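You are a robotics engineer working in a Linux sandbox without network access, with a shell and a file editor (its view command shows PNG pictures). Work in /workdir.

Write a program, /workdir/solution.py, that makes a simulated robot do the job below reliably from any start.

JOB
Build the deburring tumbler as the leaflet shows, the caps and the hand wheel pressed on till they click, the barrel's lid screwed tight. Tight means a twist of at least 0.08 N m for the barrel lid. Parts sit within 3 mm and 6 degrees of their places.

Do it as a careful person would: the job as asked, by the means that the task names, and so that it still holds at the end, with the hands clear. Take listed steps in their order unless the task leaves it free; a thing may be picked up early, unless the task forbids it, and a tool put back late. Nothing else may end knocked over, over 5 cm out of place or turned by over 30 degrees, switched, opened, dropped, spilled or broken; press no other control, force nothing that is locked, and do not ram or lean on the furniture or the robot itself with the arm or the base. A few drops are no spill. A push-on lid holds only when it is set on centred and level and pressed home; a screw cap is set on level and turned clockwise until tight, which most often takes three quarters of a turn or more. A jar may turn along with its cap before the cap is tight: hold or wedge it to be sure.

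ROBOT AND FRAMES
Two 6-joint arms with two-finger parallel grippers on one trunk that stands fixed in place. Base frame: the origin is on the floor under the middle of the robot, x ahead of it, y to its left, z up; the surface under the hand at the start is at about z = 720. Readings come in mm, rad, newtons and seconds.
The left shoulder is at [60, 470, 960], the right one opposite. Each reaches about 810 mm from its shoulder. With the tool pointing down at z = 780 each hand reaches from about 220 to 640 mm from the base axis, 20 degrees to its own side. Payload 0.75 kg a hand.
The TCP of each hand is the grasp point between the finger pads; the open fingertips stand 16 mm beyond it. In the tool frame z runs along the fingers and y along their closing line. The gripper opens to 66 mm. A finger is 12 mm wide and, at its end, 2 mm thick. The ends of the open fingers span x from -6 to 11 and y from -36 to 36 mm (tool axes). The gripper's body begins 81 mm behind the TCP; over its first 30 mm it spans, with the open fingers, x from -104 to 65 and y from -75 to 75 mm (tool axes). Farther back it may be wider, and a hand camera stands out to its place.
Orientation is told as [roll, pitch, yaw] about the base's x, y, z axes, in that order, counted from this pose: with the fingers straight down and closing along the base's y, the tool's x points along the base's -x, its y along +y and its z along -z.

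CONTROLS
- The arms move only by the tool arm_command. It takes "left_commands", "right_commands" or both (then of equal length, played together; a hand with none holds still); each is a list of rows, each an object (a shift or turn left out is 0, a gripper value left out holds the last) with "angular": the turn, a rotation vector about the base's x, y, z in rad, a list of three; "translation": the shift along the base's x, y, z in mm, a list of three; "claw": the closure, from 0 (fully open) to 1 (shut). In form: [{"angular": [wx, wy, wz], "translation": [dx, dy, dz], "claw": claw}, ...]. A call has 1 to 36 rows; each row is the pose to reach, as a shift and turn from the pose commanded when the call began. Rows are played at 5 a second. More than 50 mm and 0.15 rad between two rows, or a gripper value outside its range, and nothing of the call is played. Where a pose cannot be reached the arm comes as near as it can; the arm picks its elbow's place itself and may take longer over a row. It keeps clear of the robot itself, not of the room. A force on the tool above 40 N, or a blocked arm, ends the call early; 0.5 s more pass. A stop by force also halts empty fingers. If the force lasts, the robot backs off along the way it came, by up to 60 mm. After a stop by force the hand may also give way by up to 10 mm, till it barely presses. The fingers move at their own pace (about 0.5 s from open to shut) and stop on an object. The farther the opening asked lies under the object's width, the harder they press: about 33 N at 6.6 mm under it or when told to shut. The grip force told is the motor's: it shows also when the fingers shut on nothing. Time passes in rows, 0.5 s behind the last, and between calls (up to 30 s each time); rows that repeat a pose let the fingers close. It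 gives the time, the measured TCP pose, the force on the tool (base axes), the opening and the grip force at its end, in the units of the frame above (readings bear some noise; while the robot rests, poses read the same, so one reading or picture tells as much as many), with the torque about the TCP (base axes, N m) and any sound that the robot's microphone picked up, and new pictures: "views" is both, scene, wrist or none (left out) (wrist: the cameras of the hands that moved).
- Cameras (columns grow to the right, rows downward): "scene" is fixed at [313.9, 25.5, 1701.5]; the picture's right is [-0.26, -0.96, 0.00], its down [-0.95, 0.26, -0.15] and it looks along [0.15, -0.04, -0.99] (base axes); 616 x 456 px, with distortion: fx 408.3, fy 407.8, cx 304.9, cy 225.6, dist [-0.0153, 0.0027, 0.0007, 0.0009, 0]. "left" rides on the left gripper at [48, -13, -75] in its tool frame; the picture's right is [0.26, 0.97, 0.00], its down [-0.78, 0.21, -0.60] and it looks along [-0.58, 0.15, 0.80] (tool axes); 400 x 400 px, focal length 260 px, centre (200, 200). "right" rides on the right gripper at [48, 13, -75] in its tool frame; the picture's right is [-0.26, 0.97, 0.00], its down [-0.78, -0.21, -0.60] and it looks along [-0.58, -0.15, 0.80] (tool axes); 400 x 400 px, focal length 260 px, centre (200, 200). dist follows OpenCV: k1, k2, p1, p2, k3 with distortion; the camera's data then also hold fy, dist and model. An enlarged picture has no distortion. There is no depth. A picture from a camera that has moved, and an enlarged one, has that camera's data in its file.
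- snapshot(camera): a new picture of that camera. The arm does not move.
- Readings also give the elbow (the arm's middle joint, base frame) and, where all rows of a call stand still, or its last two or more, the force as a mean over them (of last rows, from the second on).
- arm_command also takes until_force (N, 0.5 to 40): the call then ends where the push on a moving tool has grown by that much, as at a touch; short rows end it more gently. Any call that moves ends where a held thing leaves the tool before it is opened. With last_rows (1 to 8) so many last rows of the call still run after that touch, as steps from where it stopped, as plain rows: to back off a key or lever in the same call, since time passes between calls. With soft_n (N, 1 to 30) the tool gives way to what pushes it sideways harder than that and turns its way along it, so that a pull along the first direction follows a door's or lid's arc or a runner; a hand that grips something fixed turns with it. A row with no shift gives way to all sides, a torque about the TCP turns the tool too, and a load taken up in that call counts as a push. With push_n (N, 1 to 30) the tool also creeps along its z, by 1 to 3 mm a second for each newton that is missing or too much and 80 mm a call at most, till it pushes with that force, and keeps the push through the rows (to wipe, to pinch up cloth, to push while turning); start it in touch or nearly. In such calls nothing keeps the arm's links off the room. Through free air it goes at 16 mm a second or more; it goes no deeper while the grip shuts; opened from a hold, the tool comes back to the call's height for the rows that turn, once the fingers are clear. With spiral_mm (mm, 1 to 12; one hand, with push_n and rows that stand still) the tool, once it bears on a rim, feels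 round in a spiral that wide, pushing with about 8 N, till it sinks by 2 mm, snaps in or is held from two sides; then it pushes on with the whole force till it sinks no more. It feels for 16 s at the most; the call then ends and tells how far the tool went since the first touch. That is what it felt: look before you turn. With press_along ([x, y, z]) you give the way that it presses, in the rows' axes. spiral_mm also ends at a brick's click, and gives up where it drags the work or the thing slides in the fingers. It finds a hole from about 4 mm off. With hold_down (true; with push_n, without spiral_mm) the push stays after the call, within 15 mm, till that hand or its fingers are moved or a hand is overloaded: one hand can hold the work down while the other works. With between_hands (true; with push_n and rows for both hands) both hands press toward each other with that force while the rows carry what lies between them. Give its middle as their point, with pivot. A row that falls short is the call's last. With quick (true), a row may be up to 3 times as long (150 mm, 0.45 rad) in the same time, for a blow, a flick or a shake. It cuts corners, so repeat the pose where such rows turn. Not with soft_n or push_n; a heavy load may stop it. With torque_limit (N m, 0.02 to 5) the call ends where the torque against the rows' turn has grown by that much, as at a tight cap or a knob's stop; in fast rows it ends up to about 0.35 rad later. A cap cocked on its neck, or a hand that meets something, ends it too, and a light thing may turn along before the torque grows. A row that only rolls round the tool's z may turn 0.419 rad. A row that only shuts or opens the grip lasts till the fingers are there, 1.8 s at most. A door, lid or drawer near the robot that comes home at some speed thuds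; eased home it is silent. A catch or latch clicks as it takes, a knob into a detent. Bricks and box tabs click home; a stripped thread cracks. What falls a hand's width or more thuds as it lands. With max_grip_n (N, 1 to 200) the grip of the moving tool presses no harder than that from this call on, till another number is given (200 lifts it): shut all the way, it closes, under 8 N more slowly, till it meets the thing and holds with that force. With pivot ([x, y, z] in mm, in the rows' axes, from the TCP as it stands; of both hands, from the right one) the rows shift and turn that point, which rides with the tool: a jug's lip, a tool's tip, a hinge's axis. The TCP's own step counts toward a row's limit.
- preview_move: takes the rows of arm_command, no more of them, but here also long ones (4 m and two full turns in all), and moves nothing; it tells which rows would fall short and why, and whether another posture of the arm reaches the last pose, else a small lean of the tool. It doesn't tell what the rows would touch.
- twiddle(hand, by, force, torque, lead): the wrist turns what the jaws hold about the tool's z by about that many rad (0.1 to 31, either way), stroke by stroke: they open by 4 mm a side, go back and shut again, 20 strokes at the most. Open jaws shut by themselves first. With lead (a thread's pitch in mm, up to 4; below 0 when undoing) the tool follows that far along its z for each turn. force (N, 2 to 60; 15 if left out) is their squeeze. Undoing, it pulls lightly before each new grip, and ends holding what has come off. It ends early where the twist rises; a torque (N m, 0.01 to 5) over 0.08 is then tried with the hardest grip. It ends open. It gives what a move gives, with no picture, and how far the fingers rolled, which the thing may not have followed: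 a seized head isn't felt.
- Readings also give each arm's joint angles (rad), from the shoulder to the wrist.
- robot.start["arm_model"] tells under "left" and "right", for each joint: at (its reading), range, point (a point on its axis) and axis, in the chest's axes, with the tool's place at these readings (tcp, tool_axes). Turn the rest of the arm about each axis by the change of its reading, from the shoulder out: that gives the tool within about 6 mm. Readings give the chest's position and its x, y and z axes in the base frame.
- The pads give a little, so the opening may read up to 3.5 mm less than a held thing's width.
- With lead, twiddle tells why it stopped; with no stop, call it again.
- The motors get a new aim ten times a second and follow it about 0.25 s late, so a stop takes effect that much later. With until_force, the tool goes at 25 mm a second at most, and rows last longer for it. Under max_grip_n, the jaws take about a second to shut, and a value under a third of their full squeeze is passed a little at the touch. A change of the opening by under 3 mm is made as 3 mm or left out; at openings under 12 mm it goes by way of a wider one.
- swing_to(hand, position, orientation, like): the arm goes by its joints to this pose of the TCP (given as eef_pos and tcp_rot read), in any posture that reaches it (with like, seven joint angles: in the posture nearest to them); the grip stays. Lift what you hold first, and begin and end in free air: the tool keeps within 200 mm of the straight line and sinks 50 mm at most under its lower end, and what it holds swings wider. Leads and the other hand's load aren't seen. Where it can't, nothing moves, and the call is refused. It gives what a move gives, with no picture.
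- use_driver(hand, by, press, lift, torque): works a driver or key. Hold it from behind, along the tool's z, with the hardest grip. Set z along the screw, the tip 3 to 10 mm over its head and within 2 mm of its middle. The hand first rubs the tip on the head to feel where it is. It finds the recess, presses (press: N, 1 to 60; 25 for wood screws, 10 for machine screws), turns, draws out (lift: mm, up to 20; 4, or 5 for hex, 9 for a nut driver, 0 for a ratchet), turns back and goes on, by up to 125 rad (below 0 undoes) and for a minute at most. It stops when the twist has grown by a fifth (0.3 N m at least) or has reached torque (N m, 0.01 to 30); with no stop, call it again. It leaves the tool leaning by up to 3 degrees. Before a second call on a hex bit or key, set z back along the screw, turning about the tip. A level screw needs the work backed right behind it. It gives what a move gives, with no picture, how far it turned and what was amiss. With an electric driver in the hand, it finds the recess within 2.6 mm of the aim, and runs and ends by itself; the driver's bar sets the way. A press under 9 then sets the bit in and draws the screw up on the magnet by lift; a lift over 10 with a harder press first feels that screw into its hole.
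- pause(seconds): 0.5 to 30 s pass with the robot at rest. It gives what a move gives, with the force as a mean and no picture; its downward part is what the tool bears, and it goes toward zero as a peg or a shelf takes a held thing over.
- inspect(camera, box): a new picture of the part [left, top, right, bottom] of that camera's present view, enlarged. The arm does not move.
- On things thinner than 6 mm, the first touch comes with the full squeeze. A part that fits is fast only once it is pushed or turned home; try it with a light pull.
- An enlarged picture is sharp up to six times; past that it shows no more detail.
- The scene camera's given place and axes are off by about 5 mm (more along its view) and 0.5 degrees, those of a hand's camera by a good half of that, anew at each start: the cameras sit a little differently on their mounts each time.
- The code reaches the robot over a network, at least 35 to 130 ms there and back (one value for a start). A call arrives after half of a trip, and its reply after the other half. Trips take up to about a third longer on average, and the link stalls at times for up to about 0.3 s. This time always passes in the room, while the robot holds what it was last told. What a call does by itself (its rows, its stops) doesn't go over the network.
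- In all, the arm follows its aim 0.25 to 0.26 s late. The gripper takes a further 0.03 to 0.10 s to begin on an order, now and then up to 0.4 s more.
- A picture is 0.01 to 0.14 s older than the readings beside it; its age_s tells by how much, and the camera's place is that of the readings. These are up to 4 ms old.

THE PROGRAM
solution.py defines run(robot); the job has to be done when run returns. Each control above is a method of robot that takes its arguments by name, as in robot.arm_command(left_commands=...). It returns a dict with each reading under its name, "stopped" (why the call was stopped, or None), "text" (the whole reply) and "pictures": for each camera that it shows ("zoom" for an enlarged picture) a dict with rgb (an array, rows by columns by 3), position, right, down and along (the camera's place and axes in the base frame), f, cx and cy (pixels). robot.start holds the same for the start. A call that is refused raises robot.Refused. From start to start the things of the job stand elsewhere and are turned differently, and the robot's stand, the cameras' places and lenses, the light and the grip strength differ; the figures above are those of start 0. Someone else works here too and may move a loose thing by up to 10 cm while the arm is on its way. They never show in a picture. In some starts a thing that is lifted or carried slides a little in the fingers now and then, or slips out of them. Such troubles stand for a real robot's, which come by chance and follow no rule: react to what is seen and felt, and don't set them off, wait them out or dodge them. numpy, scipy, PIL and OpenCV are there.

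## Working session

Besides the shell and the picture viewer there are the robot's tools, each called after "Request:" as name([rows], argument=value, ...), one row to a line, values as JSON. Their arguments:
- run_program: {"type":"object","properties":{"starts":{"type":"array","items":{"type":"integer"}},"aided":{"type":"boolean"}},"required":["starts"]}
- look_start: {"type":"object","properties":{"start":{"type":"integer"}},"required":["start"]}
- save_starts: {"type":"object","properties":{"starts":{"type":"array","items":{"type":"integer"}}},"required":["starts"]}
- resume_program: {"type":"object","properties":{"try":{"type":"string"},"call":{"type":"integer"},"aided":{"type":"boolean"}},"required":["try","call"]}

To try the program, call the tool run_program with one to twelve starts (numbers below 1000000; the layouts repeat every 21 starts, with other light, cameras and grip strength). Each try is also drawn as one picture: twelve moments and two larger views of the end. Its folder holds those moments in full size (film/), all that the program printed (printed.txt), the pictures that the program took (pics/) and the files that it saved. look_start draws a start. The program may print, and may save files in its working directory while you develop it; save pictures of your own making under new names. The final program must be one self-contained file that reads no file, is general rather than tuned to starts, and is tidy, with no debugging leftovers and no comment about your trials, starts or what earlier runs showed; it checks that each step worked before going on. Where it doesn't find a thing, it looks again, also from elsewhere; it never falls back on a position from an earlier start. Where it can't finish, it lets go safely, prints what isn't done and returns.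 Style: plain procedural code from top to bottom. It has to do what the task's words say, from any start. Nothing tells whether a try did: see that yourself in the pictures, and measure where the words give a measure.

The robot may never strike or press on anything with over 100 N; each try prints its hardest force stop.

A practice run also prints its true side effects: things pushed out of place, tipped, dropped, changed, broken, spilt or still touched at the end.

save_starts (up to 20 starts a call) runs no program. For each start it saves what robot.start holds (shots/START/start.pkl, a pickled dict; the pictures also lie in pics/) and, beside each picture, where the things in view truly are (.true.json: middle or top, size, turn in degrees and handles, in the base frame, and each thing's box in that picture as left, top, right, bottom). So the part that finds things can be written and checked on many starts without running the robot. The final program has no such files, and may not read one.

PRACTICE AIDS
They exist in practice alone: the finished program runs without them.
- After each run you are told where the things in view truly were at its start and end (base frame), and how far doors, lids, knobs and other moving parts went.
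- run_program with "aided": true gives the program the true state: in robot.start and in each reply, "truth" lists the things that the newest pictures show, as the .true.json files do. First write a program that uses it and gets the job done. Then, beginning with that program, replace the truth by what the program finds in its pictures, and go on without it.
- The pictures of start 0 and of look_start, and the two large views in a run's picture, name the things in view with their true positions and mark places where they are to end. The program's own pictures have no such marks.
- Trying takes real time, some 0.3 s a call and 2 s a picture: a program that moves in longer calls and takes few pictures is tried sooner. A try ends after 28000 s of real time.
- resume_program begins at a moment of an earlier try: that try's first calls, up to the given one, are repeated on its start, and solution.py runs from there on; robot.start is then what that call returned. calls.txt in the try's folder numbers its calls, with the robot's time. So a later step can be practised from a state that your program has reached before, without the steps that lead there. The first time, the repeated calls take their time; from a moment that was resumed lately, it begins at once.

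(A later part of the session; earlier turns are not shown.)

View /workdir/runs/037_start29/film.png

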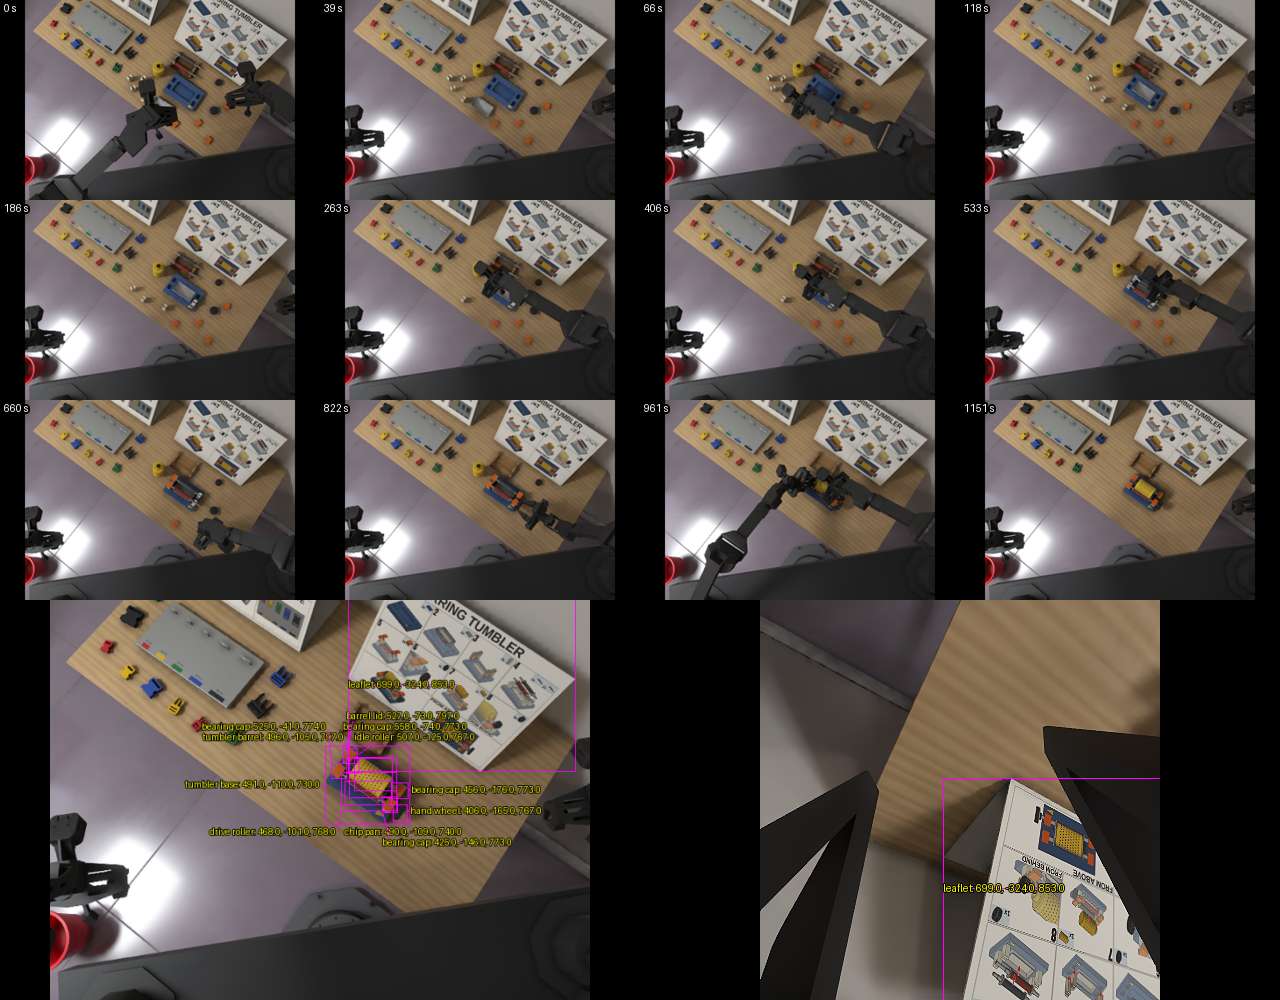

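```bash
cd /workdir && wc -l src/* && cat src/j_fitting.py
```

```text
    87 src/a_math.py
   143 src/b_shapes.py
   223 src/c_vision.py
    88 src/d_arms.py
   234 src/e_world.py
   185 src/f_motion.py
   106 src/g_room.py
   233 src/h_planning.py
   201 src/i_handling.py
   316 src/j_fitting.py
   309 src/k_finding.py
   213 src/l_job.py
  2338 total

# ---------------------------------------------------------------- fitting parts
# A part is lowered leaning and a little beside its place, so that one edge dips in.  It is then slid along till
# that edge meets its wall, where the rest follows.  Shifts, leans (degrees) and forces are in the base's axes.

def posed(name, goal, shift, lean=(0, 0)):
    """The tool's pose that holds a part so far from its goal, with its top leaning toward x and y."""
    rotation = turn(np.array([-lean[1], lean[0], 0]) * DEG)
    return tool_for(name, place("base") @ pose(goal[:3, 3] + shift, rotation @ goal[:3, :3]))


def offset(name, goal):
    return (inverse(place("base")) @ place(name))[:3, 3] - goal[:3, 3]


def hover(name, goal, shift, lean, way=Z):
    """Brings a held part to just before its place, and looks at both."""
    hand = carrier(name)
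    travel(hand, posed(name, goal, shift + way * 22, lean))
    check_hold(name, hand_view(hand))
    move(hand, posed(name, goal, shift + way * 3, lean))
    view = hand_view(hand)
    stir("base", spread([0.2, 0.2, 0], [0, 0, 0.1]))
    if not seen(view, "base", 0.3):
        check_table()
    check_hold(name, view)
    trim(hand, posed(name, goal, shift, lean), 1.2)
    say("hover", offset(name, goal))


def guide(name, goal, shift, lean=(0, 0), force=(0, 0, 0)):
    """Leads a held part on while pushing it.  Gives how far it then is from its goal."""
    press(carrier(name), [posed(name, goal, shift, lean)], place("base")[:3, :3] @ force, place(name)[:3, 3])
    say("guide", shift, force, "->", offset(name, goal), place("base")[:3, :3].T @ S.readings[carrier(name) + "_contact_force"])
    return offset(name, goal)


def sink(name, goal):
    """Sinks the pan or a block into its hollow.  Tells whether it went in."""
    side = 1 if goal[1, 3] > 5 else -1
    lean, x, y = (np.array([-2, 2.5 * side]), 6.0, 3.5) if name == "pan" else (np.array([-6, 4.5 * side]), 3.2, 3.0)
    hover(name, goal, np.array([x, -y * side, 15]), lean)
    for _ in range(2):
        guide(name, goal, [x, -y * side, 9], lean)
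        guide(name, goal, [x, -y * side, 8], lean, [0, 0, -3])
        guide(name, goal, [0.7 * x, 1.5 * side, 7.5], lean, [0, 2.5 * side, -3.5])
        guide(name, goal, [-0.7 * x, 1.5 * side, 7], lean, [-1, 2.5 * side, -3.5])
        if guide(name, goal, [-x / 3, side, 3], lean / 2, [0, side, -3.5])[2] < 7:
            return guide(name, goal, [0, 0, -1], force=[0, 0, -5])[2] < 3.5
        guide(name, goal, [0, 0, 14], lean)
    return False


def lay_roller(name, goal):
    lean = np.array([-7, 0])
    hover(name, goal, np.array([4.0, 0, 25]), lean)
    guide(name, goal, [4, 0, 12], lean)
    guide(name, goal, [-2.5, 0, 11], lean)
    guide(name, goal, [-2, 0, 1])
    return guide(name, goal, [0, 0, -1], force=[0, 0, -3])[2] < 2.5


def poise(name, goal, shift, lean, above=0.0):
    """Brings a held part to an exact pose, by way of one a little higher."""
    guide(name, goal, np.array(shift) + Z * above, lean)
    trim(carrier(name), posed(name, goal, shift, lean), 0.8)
    say("poise", offset(name, goal))


def click_cap(name, goal):
    side = np.sign(goal[1, 3])
    lean = np.array([0, 14 * side])
    hover(name, goal, np.array([0, 3.0 * side, 16]), lean)
    poise(name, goal, [0, 3 * side, 9.3], lean, 2)
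    poise(name, goal, [0, -1.8 * side, 9.3], lean, 0.5)
    if guide(name, goal, [0, -2 * side, 6], lean * -0.15)[2] > 8.5 or guide(name, goal, [0, -side, 3])[2] > 7:
        return False
    poise(name, goal, [0, 0, 3.5], (0, 0))
    for force in range(3, 34, 3):
        guide(name, goal, [0, 0, -1 - force / 10], force=[0, 0, -force])
        if clicked() or norm(S.readings["right_contact_force"]) > 35:
            break
    return clicked()


def look(hand, *names):
    view = hand_view(hand)
    return all([seen(view, name, 0.4) for name in names])


def brace_roller():
    """The left hand grips the drive roller, far from the wheel."""
    spot, things, options = apply(place("base"), [-30, -21, 47.3]), obstacles("left", ["drive"]), []
    for spin in (90, -90):
        for tilt in range(30, 61, 5):
            rotation = place("base")[:3, :3] @ aimed(90 * DEG, tilt * DEG, spin * DEG)
            tool = pose(spot - rotation @ PAD, rotation)
            fingers, body = hand_gaps(tool, 28, things)
            if fingers > 0.5 and body > 8:
                options.append((strain("left", tool) + tilt / 30, spin, tool))
    effort, _, tool = min(options, key=lambda option: option[:2], default=(np.inf, 0, None))
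    if effort == np.inf:
        raise Trouble("the left hand cannot get at the drive roller")
    local = inverse(place("base")) @ tool
    travel("left", backed(tool, 45), claw=1 - 28 / 66)
    look("left", "base", "drive")
    move("left", backed(place("base") @ local, 14))
    look("left", "base", "drive")
    trim("left", backed(place("base") @ local, 14))
    move("left", place("base") @ local, 5)
    trim("left", place("base") @ local)
    shut("left", 18)
    relax("left")


def push_together(forces, points, rests):
    """Each hand pushes with its force, and makes up for how far it has drifted across the roller."""
    aims, axes = {}, place("base")[:3, :3]
    for hand, force, point, rest, across in zip(HANDS, forces, points, rests, ([0, 0.5, 0], [0, 0.5, 0.5])):
        arm = S.arms[hand]
        drift = axes @ (axes.T @ difference(place(hand), rest)[:3] * across)
        arm.wish = joints_for(hand, shifted(forward(arm, arm.wish + arm.offsets) @ S.things[hand].local, -drift), arm.wish)
        arm.bias = bias_for(arm, axes @ force, point)
        aims[hand] = at_rest(arm, arm.wish) + arm.bias
    count = int(max(abs(aims[hand] - S.arms[hand].aim).max() for hand in HANDS) / 0.008) + 2
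    return command({hand: np.linspace(S.arms[hand].aim, aims[hand], count + 1)[1:] for hand in HANDS})


def push_wheel(name, goal):
    lean = np.array([-10, 0])
    hover(name, goal, np.array([17, 0, 1.5]), lean, X)
    guide(name, goal, [11.5, 0, 1.5], lean)
    guide(name, goal, [9, 0, -0.5], lean)
    guide(name, goal, [6, 0, -0.5])
    if guide(name, goal, [1.5, 0, 0], force=[-1.5, 0, 0])[0] > 6:
        return False
    relax("right")
    brace_roller()
    points, rests = (apply(place("left"), PAD), place(name)[:3, 3]), [place(hand) for hand in HANDS]
    wishes = [S.arms[hand].wish for hand in HANDS]
    for force in range(2, 32, 2):
        side = min(force, 10.5)
        down = min(3 + force / 2 + 0.7 * (force - side), 23)
        reply = push_together(([side, 0, -down], [-force, 0, -1]), points, rests)
        say(force, down, offset(name, goal), S.readings["right_contact_force"], S.readings["left_contact_force"])
        if clicked() or reply["stopped"] or norm(offset(name, goal)) > 7 \
                or max(norm(reply[hand + "_contact_force"]) for hand in HANDS) > 35:
            break
    for hand, wish in zip(HANDS, wishes):
        S.arms[hand].wish = wish
    push_together(np.zeros((2, 3)), points, [place(hand) for hand in HANDS])
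    relax("left")
    set_claw("left", 28)
    move("left", backed(place("left"), 45))
    park("left")
    return clicked()


def swivelled(goal, point, angle):
    """The barrel's pose with its neck raised by an angle about a point on it."""
    return pose(apply(goal, point), turn(Y * angle)) @ pose(-apply(goal, point)) @ goal


def lay_barrel(name, goal):
    """The barrel comes down bottom first, then swivels in the fingers till it lies flat."""
    heel, pads = [-23, 0, 0], apply(inverse(S.things[name].local), PAD)
    hover(name, swivelled(goal, heel, SLANT), np.array([0, 0, 7]), (0, 0))
    guide(name, swivelled(goal, heel, SLANT), [0, 0, 0])
    rotation = place("right")[:3, :3]
    way = [pose(apply(place("base") @ swivelled(goal, heel, angle), pads) - rotation @ PAD, rotation)
           for angle in np.linspace(SLANT, 0, 4)[1:]]
    for part in (way[:2], way[2:]):
        press("right", part, -2 * Z, apply(place("right"), PAD))
        say("swivel", apply(inverse(place("base")) @ place("right"), PAD) - apply(goal, pads), S.readings["right_contact_force"])
    press("right", [shifted(way[-1], -Z)], -5 * Z, apply(place("right"), PAD))
    miss = apply(inverse(place("base")) @ place("right"), PAD) - apply(goal, pads)
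    say("swivel", miss, S.readings["right_contact_force"])
    settle(name, "right", inverse(place("right")) @ place("base") @ shifted(goal, X * miss[0]), spread([0.5, 0.5, 1.5], 1))
    return miss[2] < 3


# ---------------------------------------------------------------- the lid
# The left hand holds the lid still, and the right hand turns the barrel into it, stroke by stroke.

def roll_pose(roll):
    """The right hand at the barrel, rolled about the barrel's axis."""
    return backed(place("base") @ pose([10, 0, AXIS], turn(X * roll * DEG)) @ grips(0, 180, (18,), 56)[0].tool, 1.0)


def roll_hand(start, end):
    follow("right", straight("right", S.arms["right"].wish, [roll_pose(roll) for roll in np.linspace(start, end, 5)]), 12)


def face_barrel():
    """The right hand goes over the barrel on the rollers.  Gives how far the barrel is from its place."""
    travel("right", backed(roll_pose(0), 45), claw=0.0)
    view = hand_view("right")
    observe(view, "base")
    if not seen(view, "barrel", 0.4, [stirred("barrel", spread(size, size)) for size in (0.7, 2.5)]):
        raise Trouble("the barrel is not seen on the rollers")
    say("barrel", offset("barrel", BARREL), true("barrel"))
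    return offset("barrel", BARREL)


def grip_barrel():
    """The right hand takes hold of the barrel, centres it between the flanges and holds it down."""
    move("right", roll_pose(0), 8)
    trim("right", roll_pose(0), 0.7)
    shut("right", 56)
    adopt("barrel", "right")
    shake("barrel", spread([0.3, 1, 0.5], [1, 0.3, 1]))
    look("right", "barrel")
    say("grip", offset("barrel", BARREL))
    centred = shifted(place("right"), place("base")[:3, :3] @ -offset("barrel", BARREL))
    press("right", [centred], np.zeros(3), centred[:3, 3])
    bear("right", centred, -4 * Z, centred[:3, 3])
    say("seat", offset("barrel", BARREL))


def set_lid(name, goal):
    """Hooks the lid's near edge over the neck, and pushes the lid on."""
    way = goal[:3, 0]
    look("left", "barrel", name)
    mouth = pose(apply(inverse(place("base")) @ place("barrel"), [0, 0, 98]), goal[:3, :3])
    say("mouth", mouth[:3, 3])
    leaning = pose(mouth[:3, 3], turn(np.cross(way, X) * 10 * DEG) @ goal[:3, :3])
    poise(name, leaning, 3.5 * way - 5 * X, (0, 0))
    guide(name, leaning, 3.5 * way + 3 * X, force=X)
    guide(name, leaning, -1.5 * way + 3 * X, force=2 * X - 3 * way)
    guide(name, mouth, -0.5 * way + 7 * X, force=3 * X)
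    if guide(name, mouth, 7 * X, force=3 * X)[0] > 3.5:
        return True
    guide(name, mouth, -8 * X)
    return False


def lid_height():
    """How far the lid's rim is from the barrel's bottom, as the left camera sees it."""
    loosen("barrel", spread([0.1, 0.1, 0.5], [0.1, 0.1, 0]))
    if not seen(snapshot("left"), "barrel"):
        raise Trouble("the barrel is not in line with the lid")
    return -S.things["barrel"].local[2, 3]


def twist():
    """The torque between the hands, about the barrel's axis."""
    return place("base")[:3, 0] @ np.subtract(S.readings["right_wrist_torque"], S.readings["left_wrist_torque"]) / 2


def tighten(name, goal):
    """Turns the barrel till the lid is drawn home and the twist rises.  Tells whether it came to that."""
    settle("barrel", name, pose([0, 0, -90]), spread([0.3, 0.3, 2.5], [0.5, 0.5, 0]))
    rolls, heights, twists, weight = np.linspace(22, -22, 4), [], [], 3
    bear("left", place("left"), -weight * Z, place(name)[:3, 3])
    for stroke in range(36):
        set_claw("right", 64)
        heights.append(lid_height())
        home = heights[-1] < LID_HOME + 2.5 or heights[0] - heights[-1] > 3.5
        say("height", heights[-1], offset("barrel", BARREL))
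        if stroke > 7 and heights[-8] - heights[-1] < 0.5:
            return False
        weight = min(weight + (offset("barrel", BARREL)[2] > 2), 8)
        bear("left", posed(name, goal, X * (LID_HOME - heights[-1])), -weight * Z, place(name)[:3, 3])
        roll_hand(rolls[-1] if stroke else 0, rolls[0])
        shut("right", 56, 14)
        twists.append([])
        for start, end in zip(rolls, rolls[1:]):
            roll_hand(start, end)
            twists[-1].append(twist())
            say("twist", twists[-1][-1])
            free = np.median([earlier[len(twists[-1]) - 1] for earlier in twists[:-1]] + [0.18])
            if home and twists[-1][-1] > free + 0.17:
                return True
    return False


def finish_lid(name, goal):
    """Tightens the lid, lets go with both hands, and centres the barrel again if it has moved."""
    S.carried.pop("left", None)
    tight = tighten(name, goal)
    set_claw("right", 66)
    height = lid_height()
    say("final height", height, tight)
    move("right", backed(place("right"), 45))
    set_claw("left", 50)
    settle("barrel", "base", BARREL, spread([0.7, 0.7, 2], [1, 1, 0]))
    settle(name, "barrel", pose([0, 0, height], turn(-Z * 45 * DEG)), spread([0.2, 0.2, 0.3], [0.3, 0.3, 0]))
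    move("left", backed(place("left"), 45))
    park("left")
    for _ in range(3):
        if np.all(abs(face_barrel()) < [1.3, 2, 2]):
            break
        grip_barrel()
        let_go("barrel", "base", 66)
    return tight


def screw_lid(name, goal):
    way = goal[:3, 0]
    hover(name, goal, -20 * X + 2 * way, (0, 0), way)
    face_barrel()
    grip_barrel()
    if not any(set_lid(name, goal) for _ in range(3)):
        let_go("barrel", "base", 66)
        park("right")
        return False
    return finish_lid(name, goal)


def screw_lid_on(name, goal):
    """Goes on with a lid that is on the neck already."""
    put(name, "base", place("base") @ shifted(goal, offset(name, goal)), spread(1, 1))
    grasp(name, "left", FITTING_GRIPS["lid"][0])
    face_barrel()
    move("right", roll_pose(0), 8)
    return finish_lid(name, goal)
```

```bash
cd /workdir && cat src/l_job.py && cat tools/build.py && cat exp/full.py
```

```text
# ---------------------------------------------------------------- the job

def step(part, goal, fit, opening, way=Z, hand="right", coming=None):
    """A step of the leaflet: the part's place on the base, how it is fitted, and the pose in which it comes."""
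    return SimpleNamespace(part=part, goal=goal, fit=fit, opening=opening, way=way, hand=hand, coming=coming)


LID = pose(BARREL[:3, 3] - LID_HOME * X, turn(X * 45 * DEG) @ BARREL[:3, :3])
STEPS = [
    step("pan", pose([0, 0, 10]), sink, 66),
    *[step("block", pose([x, y, 10]), sink, 30) for x, y in SOCKETS[::-1]],
    step("drive", shifted(LYING, [0, -21, 47.4]), lay_roller, 26),
    step("idle", shifted(LYING, [0, 21, 47.4]), lay_roller, 26),
    *[step("cap", pose([x, y, 47]), click_cap, 36) for x, y in SOCKETS],
    step("wheel", pose([91, -21, 47.3], turn(X * np.pi) @ LYING[:3, :3]), push_wheel, 54, X),
    step("barrel", BARREL, lay_barrel, 66, coming=swivelled(BARREL, [0, 0, 66], SLANT)),
    step("lid", LID, screw_lid, 50, -X, "left", shifted(LID, [-10, 0, 4]))]


def steps_left():
    return [todo for todo in STEPS if not any(todo is done for done in S.fitted.values())]


def misfit(name, goal):
    """How far a part is from its place, as a share of what is allowed."""
    now = inverse(place("base")) @ place(name)
    angle = angle_between(now[:3, 2], goal[:3, 2])
    if name == "idle":
        angle = min(angle, np.pi - angle)
    elif kind(name) not in ROUND + ROLLERS:
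        angle = max(angle, abs(wrap(heading(now[:3, 0]) - heading(goal[:3, 0]), np.pi)))
    centre = S.things[name].shape.middle
    return max(norm(apply(now, centre) - apply(goal, centre)) / 3, angle / (6 * DEG))


def in_place(view, name):
    """Whether a picture shows a fitted part at its place; None if it cannot tell."""
    share = observe(view, name, 0.4, [stirred(name, spread(size, 1.5 * size)) for size in (1, 3)])
    say("in place", name, share, round(misfit(name, S.fitted[name].goal), 2), inbase(name))
    return None if share is None or 0.25 < share < 0.4 else share >= 0.4 and misfit(name, S.fitted[name].goal) < 1.45


def fix_in_place(name):
    """A part that is seated is where its seat holds it."""
    if kind(name) not in ("barrel", "lid"):
        settle(name, "base", S.fitted[name].goal, spread([0.4, 0.4, 0.5], 0.5))


def fit_held(todo, name, goal):
    """Fits a held part, in up to three tries."""
    for _ in range(3):
        if todo.fit(name, goal):
            return
        say("FIT FAILED", name)
        if todo.hand not in S.carried:
            raise Trouble(f"the {name} is not fast")
        relax(todo.hand)
        if clicked():
            return
        move(todo.hand, shifted(place(todo.hand), place("base")[:3, :3] @ todo.way * 15))
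        shake(name, spread([0.7, 0.1, 0.7], [0.2, 5, 0.2]))
    raise Trouble(f"the {name} does not go into its place")


def do_step(todo):
    names = [name for name in loose_parts() if kind(name) == todo.part]
    if not names:
        raise Trouble(f"no {todo.part} is to be seen")
    if todo.part == "lid" and misfit("lid", todo.goal) < 3:
        if not screw_lid_on("lid", todo.goal):
            raise Trouble("the lid is not tight")
        S.fitted["lid"] = todo
        return
    fallen = [name for name in names if S.mishaps[name] > 1]
    plan = fetch(todo.hand, fallen or names, place("base") @ (todo.goal if todo.coming is None else todo.coming))
    name, plan.step, S.sounds = plan.name, todo, ""
    fit_held(todo, name, inverse(place("base")) @ plan.goal if todo.coming is None else todo.goal)
    S.fitted[name] = todo
    if carrier(name):
        let_go(name, "base", todo.opening)
        view = hand_view(todo.hand)
        observe(view, "base")
        if not in_place(view, name) and not clicked():
            raise Trouble(f"the {name} is not seen at its place")
        fix_in_place(name)
    say("done", name, true(name))


def free_hand(hand):
    """Puts back what a hand carries, lets go of anything else, and parks the hand."""
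    arm, plan = S.arms[hand], S.carried.get(hand)
    relax(hand)
    if plan and plan.step and clicked():
        S.fitted[plan.name] = plan.step
    elif plan:
        try:
            put_back(plan)
        except (Trouble, S.robot.Refused) as trouble:
            print(f"The {plan.name} was not put back:", trouble)
            say("TROUBLE in put_back", trouble)
            S.mishaps[plan.name] = 2
    S.carried.pop(hand, None)
    if arm.width < 60:
        set_claw(hand, arm.width + 10)
    for name in load_of(hand):
        adopt(name, "base")
    if min(hand_gaps(place(hand), arm.width, obstacles(hand))) < 10:
        move(hand, backed(place(hand), 35))
    park(hand)


def base_view():
    return scene_view(apply(place("base"), corners([-110, -60, 0], [110, 60, 60])))


def check_base():
    if "base" in S.things:
        stir("base", spread([0.7, 0.7, 0], [0, 0, 0.4]))
    if not ("base" in S.things and seen(base_view(), "base", 0.35)) and not find_base():
        raise Trouble("the base is not to be seen")
    if "leaflet" not in S.things and not find_surroundings():
        raise Trouble("the leaflet is not to be seen")


def held_down(todo):
    """Whether a part that was fitted later keeps this one in its place."""
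    above = {"pan": ROLLERS, "block": ROLLERS, "drive": ("cap",), "idle": ("cap",)}.get(todo.part, ())
    return any(other.part in above and other.goal[1, 3] * todo.goal[1, 3] >= 0 for other in S.fitted.values())


def still_fitted(name, view):
    """Whether a fitted part is at its place; if the scene camera denies that, the right hand's camera decides."""
    fix_in_place(name)
    if held_down(S.fitted[name]) or in_place(view, name) is not False:
        return True
    for azimuth in (0.5, -0.5):
        fix_in_place(name)
        if view_from("right", middle(name), azimuth, 0, 190):
            closer = hand_view("right")
            observe(closer, "base")
            if in_place(closer, name):
                return True
    return False


def still_there(name):
    """Whether the scene camera shows a loose part where it was thought to be."""
    if name not in S.things or not S.things[name].shape or S.mishaps[name] > 1:
        return False
    view = scene_view(apply(place(name), np.vstack(S.things[name].shape.bodies)))
    if S.things[name].parent != "table":
        return seen(view, name, 0.4, [stirred(name, spread(size, 1.5 * size)) for size in (0.5, 3)])
    return seen(view, name, 0.5, pushes(name, (1.5, 2))) and agreement(view, kind(name), place(name), in_the_way(view, name)) > 0.3


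def survey():
    """Finds the base and the loose parts afresh, and checks what has been fitted."""
    check_base()
    view = base_view()
    for name in list(S.fitted)[::-1]:
        if still_fitted(name, view):
            fix_in_place(name)
        else:
            del S.fitted[name]
    park("right")
    last = {name: forget(name) for name in PARTS if name not in S.fitted and not still_there(name)}
    lost = [name for name in last if S.mishaps[name] < 2]
    lost = lost and find_parts(lost, scene_view(apply(place("base"), WORK_AREA)))
    if "rest" not in S.things and not set(ROLLERS) & set(lost):
        centre = (place("drive")[:3, 3] + place("idle")[:3, 3]) / 2
        settle("rest", "table", pose(centre * [1, 1, 0], turn(Z * heading(place("drive")[:3, 2]))), np.zeros(6), REST)
    for hand in HANDS:
        if hand not in S.calibrated:
            calibrate(hand)
            park(hand)
            find_surroundings()
    lost = [name for name in last if (name in lost or S.mishaps[name] > 1) and not track_down(name, last[name])]
    for hand, x, y in (("left", -190, -60), ("right", 170, -60), ("right", 170, 90), ("right", -60, 60), ("left", 0, -120)):
        if lost and view_from(hand, apply(place("base"), [x, y, 0]), 0, 0, 260):
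            lost = find_parts(lost, hand_view(hand))
            park(hand)
    for name in loose_parts():
        for todo in steps_left()[:1]:
            if kind(name) == todo.part and todo.part not in ("cap", "wheel", "lid") and misfit(name, todo.goal) < 0.8:
                adopt(name, "base")
                S.fitted[name] = todo
    say("survey", lost, [(name, inbase(name)) for name in loose_parts()])


def run(robot):
    set_up(robot)
    setbacks = []
    while len(setbacks) < 30 and setbacks.count(len(steps_left())) < 6:
        try:
            for hand in HANDS:
                free_hand(hand)
            survey()
            if not steps_left():
                break
            for todo in steps_left():
                do_step(todo)
        except (Trouble, robot.Refused) as trouble:
            print("Trouble:", trouble)
            say("TROUBLE", trouble)
        setbacks.append(len(steps_left()))
    else:
        for hand in HANDS:
            try:
                free_hand(hand)
            except (Trouble, robot.Refused) as trouble:
                print("Trouble:", trouble)
    print("Not done:", ", ".join(todo.part for todo in steps_left()) or "nothing")
import sys,glob
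s=''.join(open(f).read() for f in sorted(glob.glob('/workdir/src/*.py')))
if len(sys.argv)>1: s+='\n'+open('/workdir/dev/dev.py').read()+'\n'+''.join(open(f).read()+'\n' for f in sys.argv[1:])
compile(s,'solution.py','exec')
open('/workdir/solution.py','w').write(s)
_run=run
_do_step=do_step
def do_step(todo):
    checkpoint(f"{[s is todo for s in STEPS].index(True):02d}{todo.part}_{S.robot.n}");_do_step(todo)
def run(robot):
    import traceback
    try: _run(rec.Rec(robot))
    except Exception: say(traceback.format_exc());raise
    say('END',time.process_time())
```

```bash
cd /workdir && cat src/f_motion.py src/i_handling.py
```

```text
# ---------------------------------------------------------------- moving
# A joint moves only when its aim leads it by its friction's worth, so each aim is set ahead by that much.

STIFFNESS = np.array([72.0, 195.0, 175.0, 40.0, 42.0, 20.0])


def slack(arm, joints):
    """The middle and the half width of the range of leads under which each joint stands still."""
    tool, axes, points = chain(arm, joints)
    wrist, tip = np.cross(axes, points[4] - points)[:, 2], np.cross(axes, tool[:3, 3] - points)[:, 2]
    sag = (wrist * [0, 23.0, 21.1, 0, 0, 0] + tip * [0, 17.6, 7.9, 43.7, 18.8, 0]) * 1e-6
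    return sag, np.array([2.7, 2.75, 10.3, 2.2, 2.7, 1.9]) * 1e-3 + abs(sag) * [0, 0.57, -0.53, 0, 0, 0]


def at_rest(arm, joints):
    """The aim under which the joints stay, pressing on nothing."""
    return joints + slack(arm, joints)[0]


def joints_for(hand, target, near=None):
    """The readings at which the hand truly is at the target."""
    arm = S.arms[hand]
    flange = target @ inverse(S.things[hand].local)
    near = (arm.joints if near is None else near) + arm.offsets
    joints = posture(arm, flange, near, 603.0, -0.02)
    if joints is None:
        raise Trouble(f"the {hand} arm cannot reach {np.round(target[:3, 3])}")
    return refine(arm, flange, joints, near[3]) - arm.offsets


def cut_short(hand, reply):
    return reply["stopped"] or (hand + " hand out of reach" in reply["text"] and "out of reach")


def command(aims, claw=None, **options):
    """Plays a list of joint aims for each hand that is given."""
    for hand, path in aims.items():
        start = forward(S.arms[hand], S.arms[hand].aim)
        steps = [difference(forward(S.arms[hand], joints), start) for joints in path]
        options[hand + "_commands"] = [dict(translation=step[:3].tolist(), angular=step[3:].tolist(),
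                                            **({} if claw is None else {"claw": claw})) for step in steps]
    reply = take_readings(S.robot.arm_command(**options))
    for hand, path in aims.items():
        arm = S.arms[hand]
        arm.aim = path[-1]
        if cut_short(hand, reply):
            arm.aim, arm.wish, arm.bias, arm.in_step = at_rest(arm, arm.joints), arm.joints, np.zeros(6), False
    return reply


def take_aim(hand):
    """Makes the commanded pose known again, in free air."""
    arm = S.arms[hand]
    if not arm.in_step:
        arm.aim = at_rest(arm, arm.joints)
        aim = forward(arm, arm.aim)
        take_readings(S.robot.swing_to(hand=hand, position=aim[:3, 3].tolist(), like=S.readings[hand + "_joint angles"],
                                       orientation=Rotation.from_matrix(aim[:3, :3] @ FLIP).as_euler("xyz").tolist()))
        arm.in_step = True


def lead(hand, path, start):
    """The aims under which the joints follow a path."""
    arm = S.arms[hand]
    centre, band = slack(arm, start)
    share, aims = np.clip((arm.aim - arm.bias - start - centre) / band, -1, 1), []
    for last, joints in zip([start, *path], path):
        centre, band = slack(arm, joints)
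        share = np.clip(share + (joints - last) / 0.0012, -1, 1)
        aims.append(joints + centre + share * band)
    return aims


def paced(hand, path, pace):
    """Points along a joint path, one for each row, that start and stop gently."""
    poses = [forward(S.arms[hand], joints) for joints in path]
    steps = np.array([difference(b, a) for a, b in zip(poses, poses[1:])])
    rows = np.r_[0, np.cumsum(np.max([np.linalg.norm(steps[:, :3], axis=1) / pace,
                                      np.linalg.norm(steps[:, 3:], axis=1) / min(0.1, pace / 150),
                                      abs(np.diff(path, axis=0)).max(1) / 0.15], axis=0) + 1e-6)]
    count = int(np.ceil(rows[-1])) + 2
    speed = np.minimum(1.0, np.minimum(np.arange(count) + 1, count - np.arange(count)) / 3)
    marks = np.cumsum(speed) / speed.sum() * rows[-1]
    return np.array([np.interp(marks, rows, column) for column in np.transpose(path)]).T


def divided(arm, aims):
    """The aims, with more between those that lie too far apart for one row."""
    result = [arm.aim]
    for aim in aims:
        step = difference(forward(arm, aim), forward(arm, result[-1]))
        result += list(np.linspace(result[-1], aim, int(max(norm(step[:3]) / 45, norm(step[3:]) / 0.13)) + 2)[1:])
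    return result[1:]


def follow(hand, path, pace=30.0, claw=None, bias=np.zeros(6)):
    """Moves along a joint path, at about pace mm a row.  The bias is a further lead, which makes a force."""
    arm = S.arms[hand]
    aims = lead(hand, paced(hand, path, pace), path[0])
    aims = divided(arm, aims + np.linspace(arm.bias, bias, 4)[np.minimum(np.arange(len(aims)) + 1, 3)])
    arm.wish, arm.bias = path[-1], bias
    for part in np.array_split(aims, (len(aims) + 35) // 36):
        reason = cut_short(hand, command({hand: part}, claw))
        if reason:
            raise Trouble(f"the {hand} arm did not get there: {reason}")


def straight(hand, start, targets):
    """A joint path that takes the tool along lines from one pose to the next."""
    path = [start]
    for target in targets:
        now = forward(S.arms[hand], path[-1] + S.arms[hand].offsets) @ S.things[hand].local
        step = difference(target, now)
        count = int(max(norm(step[:3]) / 20, norm(step[3:]) / 0.08)) + 1
        for share in np.arange(1, count + 1) / count:
            path.append(joints_for(hand, nudged(now, step * share), path[-1]))
    return path


def move(hand, target, pace=15.0, claw=None):
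    follow(hand, straight(hand, S.arms[hand].joints, [target]), pace, claw)


def bias_for(arm, force, point):
    """The lead that makes the hand push with a force (N) at a point."""
    return jacobian(arm, arm.joints + arm.offsets, point)[:3].T @ force / 1000 / STIFFNESS


def press(hand, targets, force, point, pace=1.5):
    """Goes through poses while pushing."""
    follow(hand, straight(hand, S.arms[hand].wish, targets), pace, bias=bias_for(S.arms[hand], force, point))


def bear(hand, target, force, point):
    """Holds a pose for long, pushing; the aims do not lead, or the joints would creep after them."""
    arm = S.arms[hand]
    arm.wish, arm.bias = joints_for(hand, target, arm.wish), bias_for(arm, force, point)
    aim = at_rest(arm, arm.wish) + arm.bias
    command({hand: np.linspace(arm.aim, aim, int(abs(aim - arm.aim).sum() / 0.02) + 2)[1:]})


def relax(hand):
    """Stops pressing, and stays."""
    arm = S.arms[hand]
    rest = at_rest(arm, arm.joints)
    command({hand: np.linspace(arm.aim, rest, int(abs(rest - arm.aim).sum() / 0.06) + 3)[1:]})
    arm.wish, arm.bias = arm.joints, np.zeros(6)


def trim(hand, target, tolerance=(1.0, 1.0, 1.5), tries=5):
    """Corrects the hand's pose in small steps, each time moving only the joints that are off."""
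    arm = S.arms[hand]
    extra = np.zeros(6)
    for _ in range(tries):
        miss = difference(target, place(hand))
        if np.all(abs(miss[:3]) < tolerance) and norm(miss[3:]) < 0.7 * DEG:
            return
        before, (centre, band) = arm.joints, slack(arm, arm.joints)
        slope = jacobian(arm, arm.joints) / np.r_[np.broadcast_to(tolerance, 3), [0.6 * DEG] * 3][:, None]
        wanted, chosen = miss / np.r_[np.broadcast_to(tolerance, 3), [0.6 * DEG] * 3], np.ones(6, bool)
        for _ in range(6):
            step = np.zeros(6)
            step[chosen] = np.linalg.solve(slope[:, chosen].T @ slope[:, chosen] + 400 * np.eye(chosen.sum()),
                                           slope[:, chosen].T @ wanted)
            least = np.where(chosen, abs(step), 1).argmin()
            if abs(step[least]) > 0.002 or chosen.sum() == 1:
                break
            chosen[least] = False
        command({hand: [before + step + centre + np.sign(step) * (band + extra)]})
        arm.wish = arm.joints
        extra = np.where(chosen & (abs(arm.joints - before) < 0.3 * abs(step)), extra + 0.002, 0)


def set_claw(hand, width):
    command({hand: [S.arms[hand].aim]}, float(np.clip(1 - width / 66, 0, 1)))


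def shut(hand, width, force=200):
    """Shuts the fingers on something that is about so wide."""
    command({hand: [S.arms[hand].aim]}, 1.0, max_grip_n=force)
    if S.arms[hand].width > width + 2.5:
        command({hand: [S.arms[hand].aim] * 4}, 1.0)
    if not width - 6 < S.arms[hand].width < width + 2.5:
        raise Trouble(f"the {hand} fingers stopped at {S.arms[hand].width} mm, not at about {width}")

# ---------------------------------------------------------------- picking up and putting down

def loose_parts():
    return [name for name in PARTS if name in S.things and S.things[name].shape and name not in S.fitted
            and not carrier(name)]


def hand_view(hand):
    view = snapshot(hand)
    observe(view, hand + " fingers")
    return view


def check_table():
    """Makes sure that the scene camera shows no bare wood where a thing should stand; it tells of each spot once."""
    view = scene_view(apply(place("base"), WORK_AREA))
    for name in ["base"] + loose_parts():
        inside = outline(view, S.things[name].shape, place(name))
        scale = view.focal / norm(middle(name) - view.place[:3, 3])
        bare = likeness(view, "wood")[grown(1 - inside, 4 * scale) == 0]
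        if len(bare) < 60 * scale ** 2 or bare.sum() < min(0.9 * len(bare), 1000 * scale ** 2) \
                or any(norm(spot - middle(name)) < 8 for spot in S.doubted):
            continue
        share = observe(view, name)
        if share is not None and share < 0.35:
            S.doubted.append(middle(name))
            raise Trouble(f"the {name} is no longer where it was")


def pushes(name, *sizes):
    """Upsets of a part that lies on something: for each size, a shift (mm) and a turn (degrees)."""
    upright = kind(name) in ROUND and abs(place(name)[2, 2]) > 0.7
    return [stirred(name, spread([shift, shift, 0], [0, 0, 0 if upright else angle])) for shift, angle in sizes]


def aim_at(hand, name):
    """Looks at a part before the fingers; it may have been pushed a little."""
    if not seen(hand_view(hand), name, 0.45, pushes(name, (1.5, 2), (6, 7))):
        raise Trouble(f"the {name} is not where it was")


def grasp(name, hand, grip):
    """Shuts the fingers on a part, after a last look at it.  Gives the pose in which the part was."""
    travel(hand, backed(place(name) @ grip.approach, 40), claw=0.0)
    S.mishaps[name] += 1
    aim_at(hand, name)
    check_table()
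    set_claw(hand, grip.opening)
    move(hand, backed(place(name) @ grip.approach, 28))
    move(hand, place(name) @ grip.approach, 10)
    trim(hand, place(name) @ grip.approach)
    if not seen(hand_view(hand), name, 0.3) or norm(difference(place(name) @ grip.approach, place(hand))[:3]) > 4:
        move(hand, backed(place(hand), 40))
        raise Trouble(f"the {name} is not between the fingers")
    origin = place(name) @ grip.approach @ inverse(grip.tool)
    shut(hand, grip.width, 18 if name == "barrel" else 200)
    hold(hand, name, grip)
    S.mishaps[name] = 0
    return origin


def take(plan):
    say("==== take", plan.name, plan.hand, plan.detour, plan.grip.width, round(plan.effort, 1), inbase(plan.name))
    if plan.hand != S.busy:
        park(S.busy)
        S.busy = plan.hand
    relabel(plan.name, plan.taken)
    plan.origin = grasp(plan.name, plan.hand, plan.grip)
    S.carried[plan.hand] = plan
    move(plan.hand, shifted(place(plan.hand), Z * 30))
    find_held(plan.name, hand_view(plan.hand))


def hold(hand, name, grip):
    """The part now rides in the hand, centred and squared by the fingers."""
    adopt(name, hand)
    thing, ideal = S.things[name], inverse(grip.tool)
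    spot = apply(grip.tool, PAD)
    rotation = turn(Y * turn_vector(thing.local[:3, :3] @ ideal[:3, :3].T)[1]) @ ideal[:3, :3]
    thing.local = pose(apply(thing.local, spot) * [1, 0, 1] - rotation @ spot, rotation)
    about_pads = lever(thing.local, PAD)
    rows = np.zeros((6, len(S.covariance)))
    rows[:, thing.slot] = np.linalg.inv(about_pads) @ np.diag([1, 0, 1, 0, 1, 0]) @ about_pads
    rewrite(name, rows)
    shake(name, spread([0.4, 0.2, 0.4], [0.4, 0.7, 0.4]))


def shaken(name, sigma, slide=np.zeros(6)):
    """The covariance of a held part's move about the pads, by this much in the tool's axes."""
    root = np.linalg.solve(lever(S.things[name].local, PAD), np.c_[np.diag(sigma), slide])
    return root @ root.T


def shake(name, sigma):
    S.covariance[S.things[name].slot, S.things[name].slot] += shaken(name, sigma)


def find_held(name, view):
    """Looks at a held part, which may have slid in the fingers.  Tells whether it found it."""
    hand = carrier(name)
    if S.arms[hand].width < 5:
        raise Trouble(f"the {name} has slipped out of the fingers")
    down = np.r_[place(hand)[2, :3] * [1, 0, 1], 0, 0, 0]
    found = seen(view, name, 0.5, [shaken(name, spread([shift, 0.1, shift], [0.2, swing, 0.2]), down * slide)
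                                   for shift, slide, swing in ((0.4, 1.5, 1.5), (1.5, 3, 4), (2, 8, 15))])
    say("hold", name, found, fmt(difference(S.things[name].local, inverse(S.carried[hand].grip.tool))))
    return found


def check_hold(name, view):
    """Makes sure that a part is still held well enough to be fitted."""
    if not find_held(name, view):
        raise Trouble(f"the {name} is not seen in the fingers as it was taken")
    slid = S.things[name].local @ S.carried[carrier(name)].grip.tool
    across, _, outward = apply(slid, PAD) - PAD
    if outward > 5.5 or abs(across) > 8 or norm(turn_vector(slid[:3, :3])) > (20 if name == "barrel" else 12) * DEG:
        raise Trouble(f"the {name} has slid in the fingers")


def tool_for(name, goal):
    """The pose of the hand that brings its part to the goal."""
    return goal @ inverse(S.things[name].local)


def let_go(name, parent, opening):
    """Opens the fingers and backs away."""
    hand = carrier(name)
    relax(hand)
    set_claw(hand, opening)
    adopt(name, parent)
    S.carried.pop(hand, None)
    move(hand, backed(place(hand), 35))


def put_down(name, spot):
    """Sets a held part down at a pose, and looks at it."""
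    hand = carrier(name)
    travel(hand, shifted(tool_for(name, spot), Z * 25))
    find_held(name, hand_view(hand))
    goal = tool_for(name, spot)
    move(hand, shifted(goal, Z * 4), 10)
    trim(hand, shifted(goal, Z * 4), 2.0)
    move(hand, shifted(goal, Z * -1), 3)
    press(hand, [shifted(goal, Z * -2)], -2 * Z, place(name)[:3, 3])
    let_go(name, "table", S.carried[hand].grip.opening)
    put(name, "table", pose(np.r_[place(name)[:2, 3], spot[2, 3]], spot[:3, :3]), spread([0.5, 0.5, 0.03], 0.03))
    S.mishaps[name] = 2
    aim_at(hand, name)
    S.mishaps[name] = 0


def put_back(plan):
    """Sets a held part down where it was taken, or else wherever the hand can."""
    name, hand = plan.name, plan.hand
    if S.arms[hand].width < 5:
        raise Trouble("it has slipped out of the fingers")
    move(hand, shifted(place(hand), 18 * (place("base")[:3, :3] @ plan.step.way if plan.step else Z)))
    find_held(name, hand_view(hand))
    for rest in [None] + RESTS[kind(name)]:
        for spot in [plan.origin] if rest is None else [stage for _, stages in free_spots(name, rest) for stage in stages]:
            effort, side = easiest(hand, name, spot, inverse(S.things[name].local), plan.grip.width + 5)
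            if effort < np.inf:
                return put_down(name, spot @ side)
    put_down(name, plan.origin)


def fetch(hand, names, goal):
    """Takes one of the parts with a grip that reaches the goal, moving it nearer or turning it first if need be."""
    plan = choose_way(hand, names, goal)
    for _ in range(5):
        take(plan)
        if not plan.detour:
            return plan
        put_down(plan.name, plan.goal)
        plan = choose_fitting(hand, plan.name, place(plan.name), goal) or choose_way(hand, [plan.name], goal)
    raise Trouble(f"no grip takes the {plan.name} to its place")


def view_from(hand, point, azimuth, spin, distance):
    """Takes a hand to where its camera looks at the point.  Tells whether there is such a pose."""
    for tilt in np.arange(0, 0.8, 0.1):
        tool = gaze(hand, point, aimed(bearing(hand, point) + azimuth, tilt, spin), distance)
        if easy_posture(hand, tool, 580) is not None and min(hand_gaps(tool, 66, obstacles(hand))) > 25:
            travel(hand, tool, claw=0.0)
            return True
    return False


def calibrate(hand):
    """Learns the arm's and its camera's errors from several views of the base."""
    good = 0
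    for azimuth, spin, distance in ((0, 0, 270), (0.5, 0, 215), (-0.5, 0, 215), (0, 0.3, 200)):
        if view_from(hand, apply(place("base"), [0, 0, 20]), azimuth, spin, distance):
            view = hand_view(hand)
            if not good:
                balance_colours(view)
            good += seen(view, "base")
    if good < 2:
        raise Trouble(f"the {hand} camera does not see the base where it was")
    S.calibrated.add(hand)
```

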